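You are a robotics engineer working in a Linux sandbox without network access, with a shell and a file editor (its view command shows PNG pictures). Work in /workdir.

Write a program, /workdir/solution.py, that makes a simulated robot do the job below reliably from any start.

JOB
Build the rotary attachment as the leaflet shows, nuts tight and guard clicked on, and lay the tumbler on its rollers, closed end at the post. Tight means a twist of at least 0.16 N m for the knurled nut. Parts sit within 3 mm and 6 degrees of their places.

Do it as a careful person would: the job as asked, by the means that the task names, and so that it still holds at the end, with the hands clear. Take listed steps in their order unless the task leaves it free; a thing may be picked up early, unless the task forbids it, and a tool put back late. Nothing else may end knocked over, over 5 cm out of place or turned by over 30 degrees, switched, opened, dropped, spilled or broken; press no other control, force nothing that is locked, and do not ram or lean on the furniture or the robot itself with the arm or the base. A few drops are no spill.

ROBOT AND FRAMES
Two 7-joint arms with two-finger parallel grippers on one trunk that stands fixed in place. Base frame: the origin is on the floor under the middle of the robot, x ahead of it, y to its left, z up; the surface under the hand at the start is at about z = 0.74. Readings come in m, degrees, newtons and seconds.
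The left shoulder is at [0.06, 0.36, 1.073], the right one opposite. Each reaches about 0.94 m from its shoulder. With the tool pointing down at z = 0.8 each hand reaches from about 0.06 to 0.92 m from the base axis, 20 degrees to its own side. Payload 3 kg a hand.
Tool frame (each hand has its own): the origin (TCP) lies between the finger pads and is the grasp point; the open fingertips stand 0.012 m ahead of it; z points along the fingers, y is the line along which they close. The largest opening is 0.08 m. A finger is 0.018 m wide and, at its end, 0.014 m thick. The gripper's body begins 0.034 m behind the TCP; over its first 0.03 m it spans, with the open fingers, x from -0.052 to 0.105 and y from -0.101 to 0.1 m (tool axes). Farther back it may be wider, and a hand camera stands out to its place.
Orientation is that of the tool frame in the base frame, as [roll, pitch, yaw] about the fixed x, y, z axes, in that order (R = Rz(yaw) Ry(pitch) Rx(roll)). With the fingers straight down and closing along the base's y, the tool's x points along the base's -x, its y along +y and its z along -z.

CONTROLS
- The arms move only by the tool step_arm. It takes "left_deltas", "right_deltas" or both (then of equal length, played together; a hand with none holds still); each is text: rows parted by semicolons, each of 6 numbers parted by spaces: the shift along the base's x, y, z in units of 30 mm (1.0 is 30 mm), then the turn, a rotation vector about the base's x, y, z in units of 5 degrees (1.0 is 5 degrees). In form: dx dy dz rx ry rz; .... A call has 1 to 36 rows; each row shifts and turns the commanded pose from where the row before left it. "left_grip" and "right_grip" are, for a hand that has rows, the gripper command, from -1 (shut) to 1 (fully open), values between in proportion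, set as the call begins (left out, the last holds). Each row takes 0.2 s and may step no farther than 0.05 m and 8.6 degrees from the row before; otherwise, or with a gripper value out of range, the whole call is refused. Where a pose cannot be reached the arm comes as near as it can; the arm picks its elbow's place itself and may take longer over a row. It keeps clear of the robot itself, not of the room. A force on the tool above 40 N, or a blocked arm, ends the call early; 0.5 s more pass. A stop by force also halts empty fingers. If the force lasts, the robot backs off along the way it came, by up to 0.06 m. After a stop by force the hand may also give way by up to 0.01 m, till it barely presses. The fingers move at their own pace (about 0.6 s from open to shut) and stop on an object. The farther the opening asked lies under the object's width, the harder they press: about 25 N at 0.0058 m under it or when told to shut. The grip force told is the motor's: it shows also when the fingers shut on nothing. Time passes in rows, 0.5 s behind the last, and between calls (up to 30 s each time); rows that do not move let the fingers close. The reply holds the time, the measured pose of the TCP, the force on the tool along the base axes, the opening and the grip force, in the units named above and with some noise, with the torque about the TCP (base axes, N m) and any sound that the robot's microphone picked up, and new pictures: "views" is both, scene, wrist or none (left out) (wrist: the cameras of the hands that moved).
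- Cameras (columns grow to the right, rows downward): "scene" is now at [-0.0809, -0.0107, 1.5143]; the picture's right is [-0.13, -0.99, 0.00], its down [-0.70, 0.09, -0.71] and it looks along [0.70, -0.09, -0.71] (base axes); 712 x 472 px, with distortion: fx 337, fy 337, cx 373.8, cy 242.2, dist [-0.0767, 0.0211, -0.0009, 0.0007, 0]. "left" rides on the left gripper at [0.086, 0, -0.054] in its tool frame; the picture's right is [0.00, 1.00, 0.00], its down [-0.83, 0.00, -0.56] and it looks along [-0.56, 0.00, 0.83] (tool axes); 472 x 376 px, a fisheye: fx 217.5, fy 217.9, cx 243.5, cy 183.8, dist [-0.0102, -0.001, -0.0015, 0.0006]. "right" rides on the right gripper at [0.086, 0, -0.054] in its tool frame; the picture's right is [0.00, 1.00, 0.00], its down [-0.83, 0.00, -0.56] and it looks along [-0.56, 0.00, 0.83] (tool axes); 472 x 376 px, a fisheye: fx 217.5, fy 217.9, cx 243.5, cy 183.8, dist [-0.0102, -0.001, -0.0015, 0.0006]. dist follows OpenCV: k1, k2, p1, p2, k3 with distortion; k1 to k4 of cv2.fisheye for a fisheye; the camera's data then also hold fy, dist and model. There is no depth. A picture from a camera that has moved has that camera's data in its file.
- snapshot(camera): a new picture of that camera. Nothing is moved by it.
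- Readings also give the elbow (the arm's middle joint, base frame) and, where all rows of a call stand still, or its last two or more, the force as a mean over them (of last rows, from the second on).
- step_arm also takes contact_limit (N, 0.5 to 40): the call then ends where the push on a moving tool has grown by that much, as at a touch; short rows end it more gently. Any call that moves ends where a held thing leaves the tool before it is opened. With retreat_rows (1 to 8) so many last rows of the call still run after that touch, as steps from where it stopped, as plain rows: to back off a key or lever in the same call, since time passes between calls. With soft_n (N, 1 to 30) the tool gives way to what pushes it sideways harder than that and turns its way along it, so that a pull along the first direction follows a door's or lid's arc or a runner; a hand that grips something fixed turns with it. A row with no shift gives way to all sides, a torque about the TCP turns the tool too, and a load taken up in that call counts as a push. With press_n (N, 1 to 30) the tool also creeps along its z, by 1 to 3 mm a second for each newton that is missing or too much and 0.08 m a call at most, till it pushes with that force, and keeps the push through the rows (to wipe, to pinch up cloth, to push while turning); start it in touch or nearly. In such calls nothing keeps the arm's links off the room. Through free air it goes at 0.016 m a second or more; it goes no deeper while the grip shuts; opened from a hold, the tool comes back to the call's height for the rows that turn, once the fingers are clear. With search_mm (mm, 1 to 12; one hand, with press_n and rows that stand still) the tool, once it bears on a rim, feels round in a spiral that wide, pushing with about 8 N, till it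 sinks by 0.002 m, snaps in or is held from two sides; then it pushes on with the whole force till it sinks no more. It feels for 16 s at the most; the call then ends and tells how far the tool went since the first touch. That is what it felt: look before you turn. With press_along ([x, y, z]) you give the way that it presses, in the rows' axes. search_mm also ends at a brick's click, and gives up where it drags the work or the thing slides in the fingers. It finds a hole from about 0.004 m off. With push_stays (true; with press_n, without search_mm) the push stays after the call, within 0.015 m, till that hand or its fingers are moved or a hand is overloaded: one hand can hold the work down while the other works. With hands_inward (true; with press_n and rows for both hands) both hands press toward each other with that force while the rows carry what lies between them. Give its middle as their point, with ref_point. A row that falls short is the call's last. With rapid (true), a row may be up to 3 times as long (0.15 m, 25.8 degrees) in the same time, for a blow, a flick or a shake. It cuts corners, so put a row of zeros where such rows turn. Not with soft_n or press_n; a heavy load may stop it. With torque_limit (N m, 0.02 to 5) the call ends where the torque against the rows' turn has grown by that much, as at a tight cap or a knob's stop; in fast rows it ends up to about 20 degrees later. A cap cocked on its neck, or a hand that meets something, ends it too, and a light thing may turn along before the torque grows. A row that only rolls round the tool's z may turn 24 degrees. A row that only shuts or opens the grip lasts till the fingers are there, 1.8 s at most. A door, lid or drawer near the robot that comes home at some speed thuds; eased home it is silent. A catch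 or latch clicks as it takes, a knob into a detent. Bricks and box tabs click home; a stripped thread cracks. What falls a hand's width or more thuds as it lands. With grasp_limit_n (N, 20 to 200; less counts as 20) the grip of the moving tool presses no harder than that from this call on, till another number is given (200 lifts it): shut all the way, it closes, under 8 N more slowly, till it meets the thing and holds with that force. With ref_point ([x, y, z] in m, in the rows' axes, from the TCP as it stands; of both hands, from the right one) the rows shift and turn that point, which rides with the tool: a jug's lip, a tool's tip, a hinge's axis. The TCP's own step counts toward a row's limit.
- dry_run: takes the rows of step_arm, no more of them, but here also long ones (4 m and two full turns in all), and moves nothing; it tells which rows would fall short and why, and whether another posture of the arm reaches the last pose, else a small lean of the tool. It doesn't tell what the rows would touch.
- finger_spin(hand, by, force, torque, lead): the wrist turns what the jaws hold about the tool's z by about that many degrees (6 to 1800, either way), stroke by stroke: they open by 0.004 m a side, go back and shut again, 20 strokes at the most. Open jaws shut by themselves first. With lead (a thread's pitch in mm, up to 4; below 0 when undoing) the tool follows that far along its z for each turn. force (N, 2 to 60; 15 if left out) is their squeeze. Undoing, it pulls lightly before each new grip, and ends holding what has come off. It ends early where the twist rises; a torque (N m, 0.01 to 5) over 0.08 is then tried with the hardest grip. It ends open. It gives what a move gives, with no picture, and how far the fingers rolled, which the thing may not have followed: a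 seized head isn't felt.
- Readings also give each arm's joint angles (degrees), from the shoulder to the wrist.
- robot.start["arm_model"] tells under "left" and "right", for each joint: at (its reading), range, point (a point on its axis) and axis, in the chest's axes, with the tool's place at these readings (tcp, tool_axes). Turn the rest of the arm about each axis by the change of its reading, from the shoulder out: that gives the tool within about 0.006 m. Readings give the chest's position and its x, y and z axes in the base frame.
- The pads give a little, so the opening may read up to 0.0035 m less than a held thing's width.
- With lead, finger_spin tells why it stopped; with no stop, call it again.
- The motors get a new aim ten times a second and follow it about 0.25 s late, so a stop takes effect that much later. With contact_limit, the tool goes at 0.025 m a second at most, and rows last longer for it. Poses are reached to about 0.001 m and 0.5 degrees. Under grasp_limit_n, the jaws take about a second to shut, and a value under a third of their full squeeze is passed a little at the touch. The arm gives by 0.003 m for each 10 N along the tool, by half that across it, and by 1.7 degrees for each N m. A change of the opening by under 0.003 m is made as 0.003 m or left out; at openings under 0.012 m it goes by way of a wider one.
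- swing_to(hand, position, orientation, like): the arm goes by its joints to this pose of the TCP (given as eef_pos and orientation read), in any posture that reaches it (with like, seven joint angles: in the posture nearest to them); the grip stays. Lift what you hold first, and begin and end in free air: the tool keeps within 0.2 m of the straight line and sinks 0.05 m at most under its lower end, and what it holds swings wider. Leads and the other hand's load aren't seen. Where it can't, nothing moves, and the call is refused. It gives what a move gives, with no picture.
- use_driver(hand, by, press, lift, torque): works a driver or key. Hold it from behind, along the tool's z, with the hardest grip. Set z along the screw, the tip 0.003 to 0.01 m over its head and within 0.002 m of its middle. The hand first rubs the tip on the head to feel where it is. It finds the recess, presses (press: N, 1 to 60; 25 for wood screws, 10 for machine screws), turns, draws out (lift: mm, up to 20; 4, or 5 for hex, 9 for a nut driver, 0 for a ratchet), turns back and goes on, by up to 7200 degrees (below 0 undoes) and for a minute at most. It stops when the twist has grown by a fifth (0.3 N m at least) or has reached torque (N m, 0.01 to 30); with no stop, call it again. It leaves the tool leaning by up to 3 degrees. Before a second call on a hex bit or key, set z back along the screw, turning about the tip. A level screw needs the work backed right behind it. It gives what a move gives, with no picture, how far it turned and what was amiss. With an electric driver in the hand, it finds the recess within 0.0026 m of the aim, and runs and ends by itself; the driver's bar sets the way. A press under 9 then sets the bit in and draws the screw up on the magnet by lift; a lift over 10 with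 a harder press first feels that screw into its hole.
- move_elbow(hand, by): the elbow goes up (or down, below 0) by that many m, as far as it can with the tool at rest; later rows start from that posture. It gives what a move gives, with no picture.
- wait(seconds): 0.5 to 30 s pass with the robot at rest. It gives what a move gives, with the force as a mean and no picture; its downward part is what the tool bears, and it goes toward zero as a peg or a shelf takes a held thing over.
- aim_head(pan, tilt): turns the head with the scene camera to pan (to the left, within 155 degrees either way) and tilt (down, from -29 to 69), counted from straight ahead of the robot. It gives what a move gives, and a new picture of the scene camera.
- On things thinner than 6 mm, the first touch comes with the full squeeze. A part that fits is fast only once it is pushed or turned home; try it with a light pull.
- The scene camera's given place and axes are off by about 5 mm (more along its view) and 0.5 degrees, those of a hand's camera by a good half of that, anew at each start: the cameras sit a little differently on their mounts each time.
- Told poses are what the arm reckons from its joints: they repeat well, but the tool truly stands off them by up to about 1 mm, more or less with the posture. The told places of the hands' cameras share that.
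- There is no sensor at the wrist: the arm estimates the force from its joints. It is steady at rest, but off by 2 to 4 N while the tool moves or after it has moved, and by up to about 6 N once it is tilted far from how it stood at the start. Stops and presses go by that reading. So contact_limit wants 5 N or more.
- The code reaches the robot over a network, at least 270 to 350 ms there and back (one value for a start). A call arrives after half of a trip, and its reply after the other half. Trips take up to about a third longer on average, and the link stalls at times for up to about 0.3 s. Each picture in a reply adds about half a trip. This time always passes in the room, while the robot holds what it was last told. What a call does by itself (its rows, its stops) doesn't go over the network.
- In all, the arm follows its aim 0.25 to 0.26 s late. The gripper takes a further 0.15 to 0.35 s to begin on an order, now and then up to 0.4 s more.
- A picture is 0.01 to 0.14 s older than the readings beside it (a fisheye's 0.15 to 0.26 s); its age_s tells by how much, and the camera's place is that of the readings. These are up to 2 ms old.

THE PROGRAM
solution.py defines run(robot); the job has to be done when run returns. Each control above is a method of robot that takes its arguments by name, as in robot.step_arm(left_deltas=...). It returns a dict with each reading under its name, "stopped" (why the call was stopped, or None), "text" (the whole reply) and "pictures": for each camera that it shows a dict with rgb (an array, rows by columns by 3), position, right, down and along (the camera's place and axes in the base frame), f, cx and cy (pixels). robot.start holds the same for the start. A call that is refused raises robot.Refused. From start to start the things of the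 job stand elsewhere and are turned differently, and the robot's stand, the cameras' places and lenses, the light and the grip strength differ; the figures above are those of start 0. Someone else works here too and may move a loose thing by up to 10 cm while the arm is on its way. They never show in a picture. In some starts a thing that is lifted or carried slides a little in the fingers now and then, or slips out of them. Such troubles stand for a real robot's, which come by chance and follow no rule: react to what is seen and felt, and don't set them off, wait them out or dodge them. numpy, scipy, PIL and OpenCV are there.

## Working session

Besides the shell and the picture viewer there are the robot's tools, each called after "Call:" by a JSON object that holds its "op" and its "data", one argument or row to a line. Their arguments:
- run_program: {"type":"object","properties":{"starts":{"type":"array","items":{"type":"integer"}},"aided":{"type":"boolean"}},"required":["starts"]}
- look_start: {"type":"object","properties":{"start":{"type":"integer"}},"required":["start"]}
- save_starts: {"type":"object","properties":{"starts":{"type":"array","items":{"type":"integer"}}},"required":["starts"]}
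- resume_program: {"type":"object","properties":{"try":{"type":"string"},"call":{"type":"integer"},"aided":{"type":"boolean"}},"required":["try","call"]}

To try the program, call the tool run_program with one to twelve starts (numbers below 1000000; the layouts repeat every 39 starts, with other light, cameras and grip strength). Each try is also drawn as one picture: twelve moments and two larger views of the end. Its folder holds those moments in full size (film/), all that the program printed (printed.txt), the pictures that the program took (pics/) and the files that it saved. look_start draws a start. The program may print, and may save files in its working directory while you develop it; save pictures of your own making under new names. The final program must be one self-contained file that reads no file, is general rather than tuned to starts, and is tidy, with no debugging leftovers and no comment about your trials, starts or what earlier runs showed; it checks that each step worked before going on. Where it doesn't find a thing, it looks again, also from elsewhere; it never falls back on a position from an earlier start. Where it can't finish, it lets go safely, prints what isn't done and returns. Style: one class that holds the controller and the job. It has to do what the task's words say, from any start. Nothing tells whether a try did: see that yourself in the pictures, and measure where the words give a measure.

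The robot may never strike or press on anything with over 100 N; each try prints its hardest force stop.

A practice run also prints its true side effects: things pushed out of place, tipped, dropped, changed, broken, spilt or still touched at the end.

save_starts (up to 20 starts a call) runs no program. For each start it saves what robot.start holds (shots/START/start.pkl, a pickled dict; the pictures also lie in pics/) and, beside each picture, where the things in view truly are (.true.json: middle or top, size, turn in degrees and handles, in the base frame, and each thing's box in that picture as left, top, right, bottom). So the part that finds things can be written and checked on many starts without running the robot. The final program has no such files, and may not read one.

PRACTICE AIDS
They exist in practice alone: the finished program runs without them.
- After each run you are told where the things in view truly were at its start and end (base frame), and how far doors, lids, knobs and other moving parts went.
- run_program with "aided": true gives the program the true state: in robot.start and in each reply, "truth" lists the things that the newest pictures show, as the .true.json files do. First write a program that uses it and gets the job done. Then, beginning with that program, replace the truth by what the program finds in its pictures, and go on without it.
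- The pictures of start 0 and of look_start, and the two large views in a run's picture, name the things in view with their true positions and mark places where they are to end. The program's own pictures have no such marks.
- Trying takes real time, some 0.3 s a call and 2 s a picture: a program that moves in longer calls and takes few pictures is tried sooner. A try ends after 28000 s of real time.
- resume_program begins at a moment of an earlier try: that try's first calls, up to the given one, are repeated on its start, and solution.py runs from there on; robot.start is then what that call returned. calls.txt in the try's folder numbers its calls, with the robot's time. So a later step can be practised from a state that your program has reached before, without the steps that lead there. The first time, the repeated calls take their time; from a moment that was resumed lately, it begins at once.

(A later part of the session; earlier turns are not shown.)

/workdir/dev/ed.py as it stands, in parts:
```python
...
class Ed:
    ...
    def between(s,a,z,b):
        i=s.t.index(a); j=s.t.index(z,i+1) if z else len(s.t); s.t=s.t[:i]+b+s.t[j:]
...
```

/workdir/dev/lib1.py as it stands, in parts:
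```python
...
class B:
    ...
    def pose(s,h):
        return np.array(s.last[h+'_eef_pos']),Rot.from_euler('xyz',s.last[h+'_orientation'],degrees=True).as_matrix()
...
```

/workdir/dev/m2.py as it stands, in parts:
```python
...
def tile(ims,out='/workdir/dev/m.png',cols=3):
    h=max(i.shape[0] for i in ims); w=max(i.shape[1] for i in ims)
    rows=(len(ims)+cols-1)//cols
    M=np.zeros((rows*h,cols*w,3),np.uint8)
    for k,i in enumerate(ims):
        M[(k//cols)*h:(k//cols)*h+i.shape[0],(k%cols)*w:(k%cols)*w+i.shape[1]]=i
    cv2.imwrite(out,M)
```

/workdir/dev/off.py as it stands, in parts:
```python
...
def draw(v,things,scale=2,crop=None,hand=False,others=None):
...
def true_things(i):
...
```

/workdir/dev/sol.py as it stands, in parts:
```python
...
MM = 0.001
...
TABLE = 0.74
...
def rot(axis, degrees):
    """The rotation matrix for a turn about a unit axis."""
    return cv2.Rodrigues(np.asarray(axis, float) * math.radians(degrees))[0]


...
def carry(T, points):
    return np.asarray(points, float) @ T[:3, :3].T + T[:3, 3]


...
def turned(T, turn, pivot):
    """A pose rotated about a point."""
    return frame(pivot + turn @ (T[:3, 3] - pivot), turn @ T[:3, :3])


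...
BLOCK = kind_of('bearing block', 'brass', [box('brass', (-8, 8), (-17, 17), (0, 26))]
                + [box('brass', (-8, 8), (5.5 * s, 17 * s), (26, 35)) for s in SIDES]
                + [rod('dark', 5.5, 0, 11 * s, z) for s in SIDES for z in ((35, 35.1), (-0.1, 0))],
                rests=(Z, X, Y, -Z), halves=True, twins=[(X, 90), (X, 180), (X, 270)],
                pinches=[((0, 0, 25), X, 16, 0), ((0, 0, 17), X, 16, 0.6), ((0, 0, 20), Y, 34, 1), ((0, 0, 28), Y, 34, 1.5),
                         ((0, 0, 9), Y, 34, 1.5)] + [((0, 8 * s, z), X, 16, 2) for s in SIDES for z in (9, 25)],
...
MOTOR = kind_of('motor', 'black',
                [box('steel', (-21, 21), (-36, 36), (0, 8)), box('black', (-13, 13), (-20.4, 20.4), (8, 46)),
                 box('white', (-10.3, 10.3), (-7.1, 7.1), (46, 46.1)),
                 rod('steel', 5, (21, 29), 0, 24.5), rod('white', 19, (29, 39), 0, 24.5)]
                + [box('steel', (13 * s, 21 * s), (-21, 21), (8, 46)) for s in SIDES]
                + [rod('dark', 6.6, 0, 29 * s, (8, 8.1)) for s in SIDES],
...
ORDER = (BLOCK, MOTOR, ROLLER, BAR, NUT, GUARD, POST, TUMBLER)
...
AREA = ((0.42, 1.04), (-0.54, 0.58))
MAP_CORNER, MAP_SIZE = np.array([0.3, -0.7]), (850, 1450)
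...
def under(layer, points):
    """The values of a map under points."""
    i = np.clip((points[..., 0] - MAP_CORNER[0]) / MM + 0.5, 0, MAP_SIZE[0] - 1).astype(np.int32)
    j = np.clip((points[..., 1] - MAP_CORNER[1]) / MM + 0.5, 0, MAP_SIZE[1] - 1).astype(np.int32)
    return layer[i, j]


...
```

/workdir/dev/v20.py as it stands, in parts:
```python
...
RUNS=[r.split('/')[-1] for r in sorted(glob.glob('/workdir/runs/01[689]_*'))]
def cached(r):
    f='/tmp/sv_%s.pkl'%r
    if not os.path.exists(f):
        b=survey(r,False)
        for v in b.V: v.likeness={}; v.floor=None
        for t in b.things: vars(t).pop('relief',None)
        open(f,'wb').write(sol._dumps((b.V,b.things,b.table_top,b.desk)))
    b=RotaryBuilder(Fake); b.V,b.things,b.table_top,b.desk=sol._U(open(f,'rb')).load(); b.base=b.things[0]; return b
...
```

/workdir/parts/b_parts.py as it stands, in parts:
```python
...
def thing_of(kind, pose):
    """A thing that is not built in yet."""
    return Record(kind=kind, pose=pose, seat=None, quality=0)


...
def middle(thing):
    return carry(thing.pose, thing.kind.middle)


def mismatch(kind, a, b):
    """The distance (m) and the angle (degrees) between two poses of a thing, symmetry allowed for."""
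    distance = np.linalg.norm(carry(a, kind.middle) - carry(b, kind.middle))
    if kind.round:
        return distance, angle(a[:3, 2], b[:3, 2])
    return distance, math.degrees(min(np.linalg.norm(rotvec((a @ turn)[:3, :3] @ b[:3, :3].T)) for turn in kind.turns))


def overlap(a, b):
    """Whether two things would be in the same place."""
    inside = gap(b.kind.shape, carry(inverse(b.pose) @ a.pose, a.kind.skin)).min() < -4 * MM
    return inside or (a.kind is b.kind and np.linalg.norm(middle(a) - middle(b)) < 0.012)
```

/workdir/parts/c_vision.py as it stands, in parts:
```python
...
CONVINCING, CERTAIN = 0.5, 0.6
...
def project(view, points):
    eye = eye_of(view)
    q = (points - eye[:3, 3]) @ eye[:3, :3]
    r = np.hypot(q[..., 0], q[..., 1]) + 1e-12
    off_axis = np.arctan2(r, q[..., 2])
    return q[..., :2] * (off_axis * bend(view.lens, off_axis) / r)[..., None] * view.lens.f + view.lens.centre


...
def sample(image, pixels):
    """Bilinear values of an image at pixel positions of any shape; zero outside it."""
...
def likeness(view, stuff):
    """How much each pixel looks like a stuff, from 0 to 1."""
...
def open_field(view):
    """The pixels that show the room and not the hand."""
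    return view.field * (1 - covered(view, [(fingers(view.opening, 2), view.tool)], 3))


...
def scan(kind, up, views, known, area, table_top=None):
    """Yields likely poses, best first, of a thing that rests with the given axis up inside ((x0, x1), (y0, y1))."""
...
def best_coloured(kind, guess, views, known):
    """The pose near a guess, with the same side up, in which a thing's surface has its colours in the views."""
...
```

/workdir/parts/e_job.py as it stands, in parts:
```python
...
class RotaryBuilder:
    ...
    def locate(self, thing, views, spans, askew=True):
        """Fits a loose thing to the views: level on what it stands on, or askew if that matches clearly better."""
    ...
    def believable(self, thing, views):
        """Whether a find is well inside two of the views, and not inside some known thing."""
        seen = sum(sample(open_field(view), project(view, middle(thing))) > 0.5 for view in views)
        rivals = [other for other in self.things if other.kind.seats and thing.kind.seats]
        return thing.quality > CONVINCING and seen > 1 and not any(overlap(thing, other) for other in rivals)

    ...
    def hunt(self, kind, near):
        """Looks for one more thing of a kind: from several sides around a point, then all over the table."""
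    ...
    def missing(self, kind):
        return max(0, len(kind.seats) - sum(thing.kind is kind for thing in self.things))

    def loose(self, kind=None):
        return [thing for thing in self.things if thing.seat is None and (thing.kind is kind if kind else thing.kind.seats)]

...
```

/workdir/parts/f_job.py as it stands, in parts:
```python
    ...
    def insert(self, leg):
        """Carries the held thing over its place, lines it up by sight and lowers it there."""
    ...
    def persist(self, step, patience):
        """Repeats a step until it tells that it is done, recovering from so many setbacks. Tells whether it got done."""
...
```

```bash
cd /workdir && cat dev/v20.py dev/v21.py dev/v13.py dev/ev.py dev/off.py; ls runs
```

```text
# cache calibrated survey views of all logged runs
from ev import *
import sol,pickle
RUNS=[r.split('/')[-1] for r in sorted(glob.glob('/workdir/runs/01[689]_*'))]
def cached(r):
    f='/tmp/sv_%s.pkl'%r
    if not os.path.exists(f):
        b=survey(r,False)
        for v in b.V: v.likeness={}; v.floor=None
        for t in b.things: vars(t).pop('relief',None)
        open(f,'wb').write(sol._dumps((b.V,b.things,b.table_top,b.desk)))
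    b=RotaryBuilder(Fake); b.V,b.things,b.table_top,b.desk=sol._U(open(f,'rb')).load(); b.base=b.things[0]; return b
if __name__=='__main__':
    for r in RUNS[int(sys.argv[1])::2]:
        b=cached(r); tm=[t for t in true_things(int(r.split('start')[1])) if t.kind is MOTOR][0]; out=[]
        known=[t for t in b.things if any(t.kind is k for k in (BASE,LEAFLET,TRAY,ROLLER,TUMBLER))]
        for st in (['black'],['black','white']):
            MOTOR.stuffs=st
            E=[(np.linalg.norm(carry(g,MOTOR.core)-carry(tm.pose,MOTOR.core))*1000,min(mismatch(MOTOR,g@w,tm.pose)[1] for w in (np.eye(4),MOTOR.twins[0]))) for g in itertools.islice(scan(MOTOR,Z,b.V,known,AREA,b.table_top),5)]
            i=int(np.argmin([e[0] for e in E])); out.append('#%d %.0fmm %.0fdeg'%(i,*E[i]))
        print(r,out,'missing',[k.name for k in ORDER if b.missing(k)],flush=True)
from v20 import *
for r in RUNS[int(sys.argv[1])::2]:
    b=cached(r); tm=[t for t in true_things(int(r.split('start')[1])) if t.kind is MOTOR][0]; out=[]
    known=[t for t in b.things if any(t.kind is k for k in (BASE,LEAFLET,TRAY,ROLLER,TUMBLER))]
    G=list(itertools.islice(scan(MOTOR,Z,b.V,known,AREA,b.table_top),5)); i=int(np.argmin([mismatch(MOTOR,g,tm.pose)[0] for g in G])); t0=time.time()
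    g=best_coloured(MOTOR,G[i],b.V,known); d,a=mismatch(MOTOR,g,tm.pose)
    print(r,i,'%.0f -> %.0fmm %.0fdeg %.1fs'%(mismatch(MOTOR,G[i],tm.pose)[0]*1000,d*1000,a,time.time()-t0),flush=True)
from ev import *
from v9 import hmap
ims=[]
for r in sys.argv[1:]:
    b=survey(r); ims.append(cv2.resize(hmap(b),None,fx=.55,fy=.55,interpolation=cv2.INTER_AREA))
    for t in b.things: vars(t).pop('relief',None)
    import sol; open('map_%s.pkl'%r.split('start')[1],'wb').write(sol._dumps((b.things,b.strangers,b.desk,b.table_top)))
cv2.imwrite('m.png',np.vstack([np.hstack(ims[i:i+2]) for i in range(0,len(ims),2)]))
# replays survey + near vision of logged runs against the truth
from lg import *
import sol
def terr(rep,t):
    c=[(middle(t)-u['centre']-np.array([0,0,.0005*(t.kind in(BLOCK,NUT))+.002*(t.kind is BASE)]),u) for u in truths(rep) if TRUE.get(u['name']) is t.kind]
    if not c: return None,None
    d,u=min(c,key=lambda e:np.linalg.norm(e[0])); return d*1000,u
def survey(r,verbose=True):
    L=log(r); b=RotaryBuilder(Fake); V=[]; T=[]
    for e in L:
        if e['n']==0 or e['stack'].startswith('survey'):
            b.reply=reply_of(e); T+=truths(b.reply)
            for h in b.reply['pictures']:
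                if h in HANDS:
                    v=b.view(h); v.rgb=b.reply['pictures'][h]['rgb']; v.name='%d%s'%(e['n'],h[0])
                    if e['n']: V.append(v)
    t0=time.time(); b.map_table(V); b.V=V
    if verbose:
        print(r,'%.0fs'%(time.time()-t0),[np.r_[c.error[:3,3],rotvec(c.error[:3,:3])]*1000 for c in b.cameras.values()])
        print('  ','; '.join('%s q%.2f %s'%(t.kind.name.split()[-1],t.quality,'' if (d:=terr({'truth':T},t)[0]) is None else np.round(d,1)) for t in b.things if t.kind is not CRADLE))
        print('   MISSING',[k.name for k in (TRAY,LEAFLET)+ORDER if len(b.loose(k))<(len(k.seats) or 1)])
    return b
def near(r,C,verbose):
    L=log(r); S={}
    for e in L[:-1]:
        for h in (e['reply'].get('pictures') or {}):
            if h not in HANDS or not e['n']: continue
            if e['stack'].endswith('take>travel'):
                b=state(r,e['n']); b.cameras=C; v=b.view(h); t=min([t for t in b.things if t.kind.seats],key=lambda t:np.linalg.norm(middle(t)-carry(v.tool,(0,0,.06))))
                b.locate(t,[v],NEAR_SPANS); d,u=terr(b.reply,t)
                if d is not None and t.quality>.3:
                    d=d@v.tool[:3,:3]; S.setdefault('pick',[]).append(d)
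                    if verbose: print(e['n'],h[0],'pick',t.kind.name,'q%.2f'%t.quality,d,'tilt %.1f/%s'%(angle(t.pose[:3,2],Z),u['tilt']))
            if e['stack'].endswith('insert>travel'):
                b=state(r,e['n']); b.cameras=C; v=b.view(h); t=b.held; t.pose=v.tool@t.in_hand
                try: b.sight_held(v)
                except RuntimeError as x: print(e['n'],x)
                b.sight_base([v]); d,u=terr(b.reply,t); db,_=terr(b.reply,b.base)
                if d is None or db is None: continue
                S.setdefault('held',[]).append(d@v.tool[:3,:3]); S.setdefault('rel',[]).append((d-db)@v.tool[:3,:3]); S.setdefault('base',[]).append(db)
                if verbose: print(e['n'],h[0],'held',t.kind.name,'q%.2f'%t.quality,d,'tilt %.1f/%s'%(angle(t.pose[:3,2],Z),u['tilt']),'base q%.2f'%b.base.quality,db,'rel',d-db)
    for k,a in S.items(): print('  ',k,len(a),'mean',np.mean(a,0),'sd',np.std(a,0))
if __name__=='__main__':
    for r in sys.argv[2:]:
        b=survey(r)
        if 'n' in sys.argv[1]: near(r,b.cameras,'v' in sys.argv[1])
import sys,json,glob,os,time,re; sys.path.insert(0,'/workdir/dev')
from sol import *
from m2 import tile
from truth import truth
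np.set_printoptions(precision=2,suppress=True,linewidth=200)
MOUNT=frame((0.086,0,-0.054),np.array([[0,1,0],[-0.8267,0,-0.5626],[-0.5626,0,0.8267]]).T)
def cams(): return {h:Record(error=np.eye(4),mount=MOUNT) for h in HANDS}
def picture(path):
    c=json.load(open(path.replace('.png','.json'))); c['rgb']=cv2.imread(path)[:,:,::-1]; return c
def load(path,C,opening=0.08):
    c=picture(path); v=view_of(c,C.setdefault(path.split('_')[-1][:-4],Record(error=np.eye(4),mount=MOUNT)),camera_of(c,np.eye(4)).mount@inverse(MOUNT),opening); v.rgb=c['rgb']; v.name=os.path.basename(path); return v
def draw(v,things,scale=2,crop=None,hand=False,others=None):
    im=cv2.resize((255*(v.rgb[:,:,::-1]/255)**0.8).astype(np.uint8),None,fx=scale,fy=scale,interpolation=cv2.INTER_CUBIC)
    pts=[]
    for t in things:
        e=outline(v,t,things if others is None else others)
        if e is None: continue
        pts.append(e.pixels)
        for p in (e.pixels+0.5)*scale-0.5: cv2.circle(im,(int(round(p[0])),int(round(p[1]))),1 if scale>3 else 0,(0,255,0),-1)
    if hand:
        m=cv2.resize(open_field(v),None,fx=scale,fy=scale); im[cv2.Canny((m*255).astype(np.uint8),50,100)>0]=(0,0,255)
    if crop is not None and pts:
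        P=np.vstack(pts[:1]); lo=np.maximum((P.min(0)-crop)*scale,0).astype(int); hi=((P.max(0)+crop)*scale).astype(int); im=im[lo[1]:hi[1],lo[0]:hi[0]]
    im=im[::-1,::-1].copy(); cv2.putText(im,v.name,(3,12),0,0.4,(0,255,255),1); return im
NAMES={'rotary base':BASE,'bearing block':BLOCK,'stepper motor':MOTOR,'drive roller':ROLLER,'keeper bar':BAR,'knurled nut':NUT,'gear guard':GUARD,'stop post':POST,'steel tumbler':TUMBLER}
def true_things(i):
    out=[]
    for t in truth(i%39):
        k=NAMES.get(t['name'])
        if k is None: continue
        R=rot(Z,t['yaw'])
        if k is ROLLER: R=LYING
        elif t['tilt']: R=R@rot(X,t['tilt'])
        out.append(Record(kind=k,pose=frame(np.array(t['centre'])-R@k.middle+[0,0,0.0005*(k in(BLOCK,NUT))+0.002*(k is BASE)],R),tilt=t['tilt']))
    return out
def say(t):
    R=t.pose[:3,:3]; return '%-13s %s yaw %6.1f tilt %5.1f q %.2f n %d'%(t.kind.name,np.round(middle(t)*1000,1),math.degrees(math.atan2(R[1,0],R[0,0])),angle(R[:,2],Z),getattr(t,'quality',-1),getattr(t,'support',-1))
class Fake: start={'clock':0,'left_eef_pos':[.6,.25,1.],'right_eef_pos':[.6,-.25,1.],'left_orientation':[180,0,180],'right_orientation':[180,0,180]}
003_start3
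004_start0
005_start0
006_start0
007_start0
008_start0
009_start1
009_start2
009_start3
009_start37
009_start6
009_start7
010_start0
011_start0
012_start0
013_start0
013_start2
014_start2
015_start2
016_start0
016_start2
016_start4
016_start5
017_start2
018_start1
018_start15
018_start16
018_start37
018_start7
018_start8
019_start42
019_start45
019_start46
019_start47
019_start53
019_start54
019_start61
019_start66
019_start67
019_start73
019_start76
019_start77
```

```bash
cd /workdir && cat dev/u4.py dev/lg.py dev/truth.py dev/ed.py dev/tr.sh; ls /tmp/*.pkl 2>/dev/null | head -30
```

```text
# planner on true layouts
from off import *
def scene(i):
    b=RotaryBuilder(Fake); T=true_things(i)
    for t in T: t.seat=None
    b.base=[t for t in T if t.kind is BASE][0]; b.base.pose[2,3]=TABLE
    post=[t for t in T if t.kind is POST][0].pose[:3,3]
    T.append(Record(kind=TRAY,pose=frame((post[0],post[1]+.105,TABLE)),seat=None))
    T.append(Record(kind=LEAFLET,pose=frame((post[0]+.25,post[1]+.055,TABLE)),seat=None))
    for r in [t for t in T if t.kind is ROLLER]: T.append(Record(kind=CRADLE,pose=frame((*r.pose[:2,3],TABLE)),seat=None))
    b.things=T; b.strangers=np.full(MAP_SIZE,TABLE,np.float32); b.table_top=np.zeros(MAP_SIZE,bool)
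    b.table_top[int((post[0]-.09-MAP_CORNER[0])/MM):int((post[0]+.4-MAP_CORNER[0])/MM),int((post[1]-.29-MAP_CORNER[1])/MM):int((post[1]+.42-MAP_CORNER[1])/MM)]=True; b.desk=b.table_top
    return b
def lean(t): return angle(t[:3,2],-Z)
def simulate(i,verbose=False):
    b=scene(i); out=[]; t0=time.time(); legs=[]
    def do(leg):
        a,c=leg.tools[:2]; k=leg.thing.kind
        out.append('%s%s%s%d/%d(%.0f)'%(k.name.split()[-1][:2],'' if (not leg.stops) else '>',leg.hand[0].upper(),lean(a),lean(c),leg.cost)); legs.append((leg.hand,a,c,k.name))
        b.working=leg.hand; leg.thing.pose=leg.target
        if verbose and not (not leg.stops): print(say(leg.thing))
    for kind in ORDER:
        for s in sorted(kind.seats,key=lambda s:(s[0,3]>0,-(b.base.pose@s)[0,3])):
            for n in range(4):
                try: leg=b.plan(kind,b.base.pose@shifted(s,kind.entry*(kind is NUT)))
                except RuntimeError as e: out.append('!!'+kind.name); break
                do(leg)
                if (not leg.stops):
                    nut=leg.thing; nut.seat=s; nut.pose=b.base.pose@s
                    for m in range(3*(kind is NUT)):
                        try: st=b.clear_plan(lambda g: b.stroke(nut,g(nut)),NUT)
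                        except RuntimeError: out.append('!!arc'); break
                        if st.thing is nut:
                            out.append('[%s%d %d]'%(st.hand[0].upper(),lean(st.tools[0]),10*len(st.tools)-10)); legs.append((st.hand,st.tools[0],st.tools[-1],'arc')); break
                        do(st)
                    break
            else: out.append('!!loop')
    print(i,'%.0fs'%(time.time()-t0),' '.join(out),flush=True); return legs
if __name__=='__main__':
    import pickle
    for i in map(int,sys.argv[1:]): pickle.dump(simulate(i),open('legs%d.pkl'%i,'wb'))
from off import *

def folder(r): return r if r.startswith('/') else '/workdir/runs/'+r
_L={}
def log(r):
    if r not in _L: _L[r]=read_log(folder(r))
    return _L[r]
def entry(r,n): return [e for e in log(r) if e['n']==n][0]
def state(r,n,reply=None):
    """builder with the state held when call n was asked for, and the reply of call n (or another)"""
    b=RotaryBuilder(Fake); restore(b,log(r),n); b.reply=reply_of(entry(r,n if reply is None else reply))
    for c in b.cameras.values(): vars(c).setdefault('mount',MOUNT)
    return b
def truths(rep):
    T=rep.get('truth') or []; return T['things'] if isinstance(T,dict) else T
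def show(r,a,z):
    for e in log(r):
        if a<=e['n']<=z:
            k=e['kw']; p=e['reply']; h='left' if 'left_deltas' in k or k.get('camera')=='left' else 'right'
            rows=k.get(h+'_deltas','').split(';'); o={x:(round(y,2) if isinstance(y,float) else y) for x,y in k.items() if 'deltas' not in x}
            d=np.sum([[float(v) for v in w.split()] for w in rows if w]or[[0]*6],0)*np.array([30,30,30,5,5,5])
            print(e['n'],'%.1f'%p['clock'],h[0],'>'.join(e['stack'].split('>')[-3:]),len(rows),np.round(d,1),o,'->',np.round(np.array(p[h+'_eef_pos'])*1000,1),'F',p[h+'_contact_force'],'w%.1f'%(p[h+'_width']*1000),(p.get('stopped') or '')[:70],p.get('sound') or '')
def pics(r,ns,scale=2,crop=None,cols=3,kinds=None):
    ims=[]
    for n in ns:
        b=state(r,n+1 if n+1<=log(r)[-1]['n'] else n,n)
        for h in b.reply['pictures']:
            if h not in HANDS: continue
            v=b.view(h); v.rgb=b.reply['pictures'][h]['rgb']; v.name='%d %s'%(n,h)
            ts=sorted(b.things,key=lambda t:(t is not b.held, np.linalg.norm(middle(t)-v.tool[:3,3])))
            ims.append(draw(v,ts,scale,crop))
    tile(ims,cols=cols)
if __name__=='__main__':
    if sys.argv[2]=='p': pics(sys.argv[1],[int(v) for v in sys.argv[3].split(',')],*map(eval,sys.argv[4:]))
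    else: show(sys.argv[1],int(sys.argv[2]),int(sys.argv[3]))
import json,glob
def truth(i):
    T={}
    for c in ['scene','left','right']:
        for t in json.load(open(f'/workdir/shots/{i}/pics/000_{c}.true.json'))['things']:
            T[(t['name'],tuple(t['centre']))]=t
    return list(T.values())
# tiny edit helper:  with Ed('parts/x.py') as R: R(old,new)
class Ed:
    def __init__(s,p): s.p='/workdir/'+p; s.t=open(s.p).read()
    def __enter__(s): return s
    def __call__(s,a,b,n=1):
        assert s.t.count(a)==n,(s.t.count(a),a); s.t=s.t.replace(a,b)
    def between(s,a,z,b):
        i=s.t.index(a); j=s.t.index(z,i+1) if z else len(s.t); s.t=s.t[:i]+b+s.t[j:]
    def __exit__(s,e,*_):
        if e is None: open(s.p,'w').write(s.t)
#!/bin/sh
# compact trace: tr.sh RUN [from] [to]
awk -v a=${2:-0} -v z=${3:-9999} '$1+0>=a && $1+0<=z || $1+0==0' /workdir/runs/$1/trace.txt | grep -v '^ *File\|^   *[~^a-z]\|^$\| map \|: done' | sed 's/bearing //; s/keeper //; s/knurled //; s/gear //; s/stop post/post/; s/ tilt / t /; s/  */ /g; s/\[ /[/g' | cut -c1-150
/tmp/sv_016_start0.pkl
/tmp/sv_016_start2.pkl
/tmp/sv_016_start4.pkl
/tmp/sv_016_start5.pkl
/tmp/sv_018_start1.pkl
/tmp/sv_018_start15.pkl
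/tmp/sv_018_start16.pkl
/tmp/sv_018_start37.pkl
/tmp/sv_018_start7.pkl
/tmp/sv_018_start8.pkl
/tmp/sv_019_start42.pkl
/tmp/sv_019_start45.pkl
/tmp/sv_019_start46.pkl
/tmp/sv_019_start47.pkl
/tmp/sv_019_start53.pkl
/tmp/sv_019_start54.pkl
/tmp/sv_019_start61.pkl
/tmp/sv_019_start66.pkl
/tmp/sv_019_start67.pkl
/tmp/sv_019_start73.pkl
/tmp/sv_019_start76.pkl
/tmp/sv_019_start77.pkl
```

```bash
cd /workdir && cat > /tmp/e1.py <<'EOF'
import sys; sys.path.insert(0,'/workdir/dev')
from ed import Ed
with Ed('parts/e_job.py') as R:
    R.between("    def seek(self","    def look_around", '''    def identify(self, kind, guess, views, thorough):
        """The thing that a rough guess leads to in the views, one way round or the other."""
        symmetric = abs(guess[2, 2]) > 0.9 and len(kind.turns) > 1
        tried = [thing_of(kind, turned(guess, rot(Z, flip), carry(guess, kind.core))) for flip in ((0,) if symmetric else (0, 180))]
        for thing in tried:
            self.locate(thing, views, (10, 6, 4), thorough)
            if thing.quality > 0.6 * CONVINCING:
                self.locate(thing, views, (4, 2.5, 1.5), thorough)
        return clearest(tried)

    def seek(self, kind, views, wanted, area=AREA, thorough=False):
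        """Up to so many things of a kind that these views show and that are not known yet, best first."""
        def enough(things):
            return sum(thing.quality > CERTAIN for thing in things) >= wanted

        found = []
        for up in kind.rests:
            for rank, guess in enumerate(itertools.islice(scan(kind, up, views, self.things, area, self.table_top), wanted + 4)):
                best = self.identify(kind, guess, views, thorough)
                if kind is MOTOR and rank < 3 and best.quality < CERTAIN:
                    best = clearest([best, self.identify(kind, best_coloured(kind, guess, views, self.things), views, thorough)])
                best.quality, best.up = best.quality - 0.04 * (up is not kind.rests[0]), up
                if self.believable(best, views):
                    rivals = [other for other in found if overlap(best, other)]
                    if all(other.quality < best.quality for other in rivals):
                        found = [other for other in found if not overlap(best, other)] + [best]
                if enough(thing for thing in found if thing.up is up):
                    break
            if enough(found) and not (kind.loose or thorough):
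                break
        return sorted(found, key=lambda thing: -thing.quality)[:wanted]

''')
    R("    def survey(self):", '''    def unexplained(self, near):
        """The middle of the unknown thing on the desk that is nearest to a point; that point if there is none."""
        _, _, sizes, centres = cv2.connectedComponentsWithStats(((self.strangers > TABLE + 5 * MM) & self.desk).astype(np.uint8))
        places = [np.r_[MAP_CORNER + centre[::-1] * MM, TABLE] for centre in centres[1:][sizes[1:, -1] > 150]]
        return min(places, key=lambda place: np.linalg.norm(place - near), default=near)

    def round_up(self, kind):
        """Looks for a thing of a kind if one is missing. Tells whether all are known."""
        if self.missing(kind):
            self.hunt(kind, self.unexplained(self.base.pose[:3, 3]))
        return not self.missing(kind)

    def survey(self):''')
    R("""        if not self.loose(kind):
            self.hunt(kind, self.base.pose[:3, 3])
""","""        if not self.loose(kind):
            self.round_up(kind)
""")
    R("self.base = max(ways, key=lambda way: way.quality)","self.base = clearest(ways)")
    R("whole = max(whole, other, key=lambda option: option.quality)","whole = clearest([whole, other])")
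with Ed('parts/f_job.py') as R:
    R("self.hunt(thing.kind, middle(thing))","self.hunt(thing.kind, self.unexplained(middle(thing)))")
    R("""            return
        for kind in ORDER:
            for seat in sorted""","""            return
        for kind in ORDER:
            self.persist(lambda: self.round_up(kind), 0)
        for kind in ORDER:
            for seat in sorted""")
with Ed('parts/c_vision.py') as R:
    R("\n\n\n\ndef best_coloured","\n\n\ndef best_coloured")
    R("def scan(kind","def clearest(things):\n    return max(things, key=lambda thing: thing.quality)\n\n\ndef scan(kind")
EOF
python3 /tmp/e1.py && ./build.sh && cd dev && rm /tmp/sv_*.pkl; cat > v22.py <<'EOF'
from v20 import *
for r in RUNS[int(sys.argv[1])::2]:
    t0=time.time(); b=cached(r); T=true_things(int(r.split('start')[1])); bad=[]
    for t in b.things:
        if t.kind.seats:
            d,a=min((mismatch(t.kind,t.pose,u.pose) for u in T if u.kind is t.kind),key=lambda e:e[0])
            if d>.004 or a>8 or t.quality<.55: bad.append('%s q%.2f %.0fmm %.0f'%(t.kind.name,t.quality,d*1000,a))
    print(r,'%.0fs'%(time.time()-t0),'missing',[k.name for k in ORDER if b.missing(k)],bad,flush=True)
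EOF
export OMP_NUM_THREADS=1; (python3 v22.py 0 > o1.txt 2>&1 &) ; python3 v22.py 1 > o2.txt 2>&1; sleep 20; cat o1.txt o2.txt
```

```text
016_start0 23s missing [] []
016_start4 18s missing [] []
018_start1 17s missing [] []
018_start16 18s missing [] []
018_start7 23s missing [] ['knurled nut q0.75 1mm 27']
019_start42 24s missing [] []
019_start46 21s missing [] ['knurled nut q0.75 1mm 25']
019_start53 24s missing [] []
019_start61 24s missing [] []
019_start67 21s missing [] []
019_start76 22s missing [] []
016_start2 22s missing [] ['knurled nut q0.76 1mm 10']
016_start5 18s missing [] []
018_start15 16s missing [] []
018_start37 17s missing [] []
018_start8 22s missing [] ['knurled nut q0.73 1mm 74']
019_start45 23s missing [] ['knurled nut q0.66 1mm 21']
019_start47 24s missing [] ['knurled nut q0.74 1mm 75']
019_start54 22s missing [] []
019_start66 24s missing [] []
019_start73 28s missing ['bearing block'] []
019_start77 24s missing [] []
```

```bash
cd /workdir/dev && export OMP_NUM_THREADS=1 && cat > v23.py <<'EOF'
from v20 import *
r='019_start73'; b=cached(r); T=true_things(73)
for u in T:
    if u.kind is BLOCK:
        d=min(mismatch(BLOCK,t.pose,u.pose)[0] for t in b.things if t.kind is BLOCK); print(say(u),d)
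        if d>.01: m=u
print(say(b.base))
m.seat=None
ims=[draw(v,[m],3,40,others=b.things) for v in b.V]
tile([cv2.resize(i,(400,320)) for i in ims],cols=4)
print([say(thing_of(BLOCK,g)) for g in itertools.islice(scan(BLOCK,Z,b.V,b.things,AREA,b.table_top),4)])
b.locate(m,b.V,(10,6,4),False);print(say(m), under(b.table_top,middle(m)))
EOF
python3 v23.py
```

```text
bearing block [769.  462.  757.5] yaw   85.0 tilt   0.0 q -1.00 n -1 0.09911102425585605
bearing block [703.  295.  757.5] yaw   88.0 tilt   0.0 q -1.00 n -1 0.001015876043861487
bearing block [669.  369.  757.5] yaw -176.0 tilt   0.0 q -1.00 n -1 0.00101546066422745
bearing block [810.  371.  757.5] yaw  -77.0 tilt   0.0 q -1.00 n -1 0.0007055607457152022
base          [821.2 108.5 777.9] yaw  -92.0 tilt   0.0 q 0.76 n 2880
['bearing block [ 606.  -380.   757.6] yaw  171.4 tilt   0.0 q 0.00 n -1', 'bearing block [ 614.  -394.   757.6] yaw   51.4 tilt   0.0 q 0.00 n -1', 'bearing block [760.  464.  757.6] yaw   85.7 tilt   0.0 q 0.00 n -1', 'bearing block [ 592.  -388.   757.6] yaw  -68.6 tilt   0.0 q 0.00 n -1']
bearing block [768.4 462.8 757.6] yaw   85.5 tilt   0.0 q 0.57 n 224 True
```

View /workdir/dev/m.png

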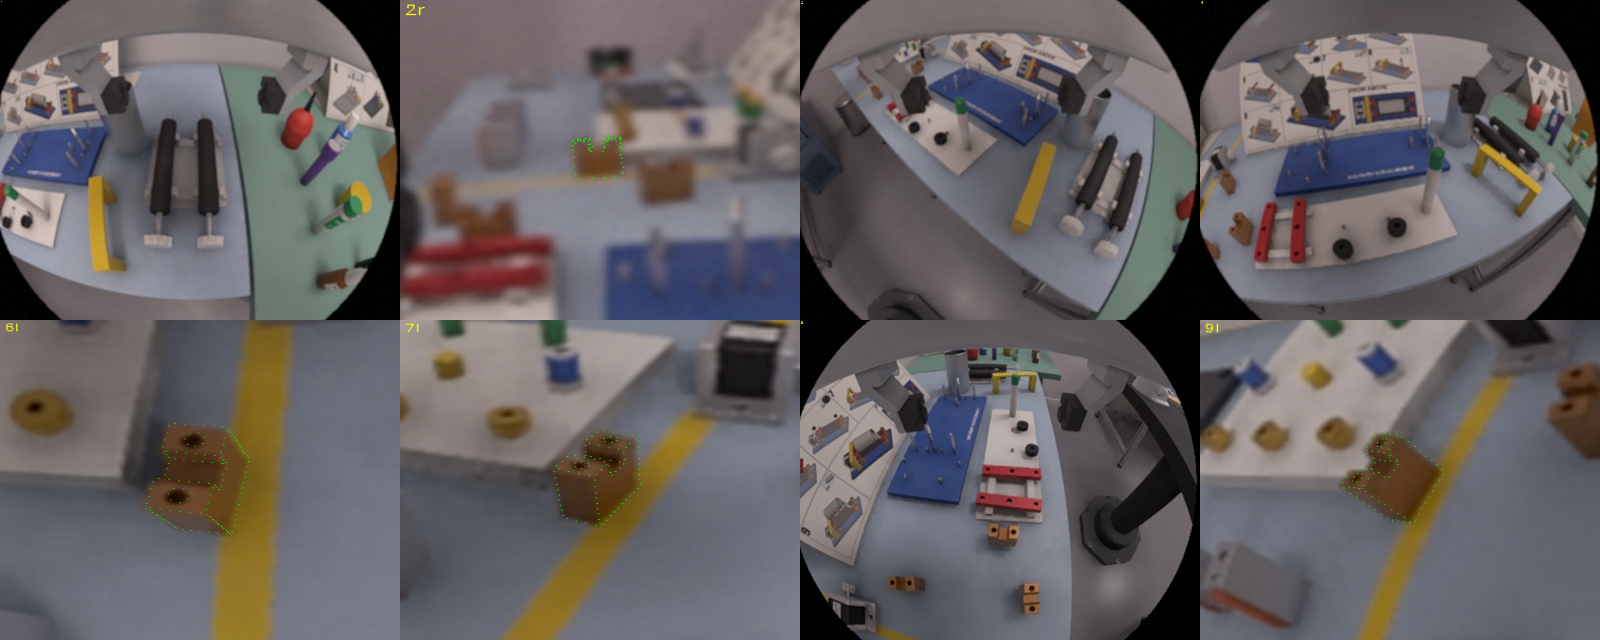

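```bash
cd /workdir/dev && export OMP_NUM_THREADS=1 && cat > v23.py <<'EOF'
from v20 import *
r='019_start73'; b=cached(r); T=true_things(73)
m=[u for u in T if u.kind is BLOCK][0]
G=list(itertools.islice(scan(BLOCK,Z,b.V,b.things,AREA,b.table_top),4))
print(say(b.identify(BLOCK,G[2],b.V,False)))
g=best_coloured(BLOCK,G[2],b.V,b.things); print(say(thing_of(BLOCK,g)),say(b.identify(BLOCK,g,b.V,False)))
for v in b.V:
    for u in [u for u in T if u.kind is BLOCK]:
        p=project(v,carry(u.pose,(0,0,.012)))
        if sample(open_field(v),p)>.5: print(v.name,np.round([sample(t,p) for t in v.tone],2),'%.2f'%sample(likeness(v,'brass'),p),end=' | ')
    print()
EOF
python3 v23.py
```

```text
bearing block [768.4 462.7 757.6] yaw   86.0 tilt   0.0 q 0.59 n 226
bearing block [768.  464.  757.6] yaw   85.7 tilt   0.0 q 0.00 n -1 bearing block [768.4 462.7 757.6] yaw   86.1 tilt   0.0 q 0.58 n 226

2r [ 0.44 -0.6  -0.41] 0.43 | 2r [ 0.69 -0.37 -0.48] 0.02 | 2r [ 0.33 -0.38 -0.42] 1.00 | 

4r [ 0.35 -0.48 -0.1 ] 1.00 | 4r [ 0.3  -0.37 -0.01] 1.00 | 
6l [ 0.51 -0.83 -0.52] 0.02 | 6l [ 0.36 -0.47  0.02] 0.99 | 6l [ 0.36 -0.51  0.51] 0.84 | 6l [ 0.39 -0.5   0.07] 0.94 | 
7l [ 0.41 -0.73 -0.42] 0.12 | 7l [ 0.32 -0.43  0.17] 1.00 | 7l [ 0.37 -0.51 -0.19] 0.95 | 7l [ 0.3  -0.44 -0.21] 1.00 | 
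8l [ 0.39 -0.51  0.13] 0.92 | 8l [ 0.39 -0.54  0.2 ] 0.85 | 8l [ 0.68 -0.42 -1.51] 0.01 | 
9l [ 0.43 -0.71 -0.48] 0.11 | 9l [ 0.33 -0.4  -0.44] 1.00 | 9l [ 0.33 -0.44 -0.43] 1.00 | 9l [ 0.27 -0.31 -0.58] 0.97 | 
```

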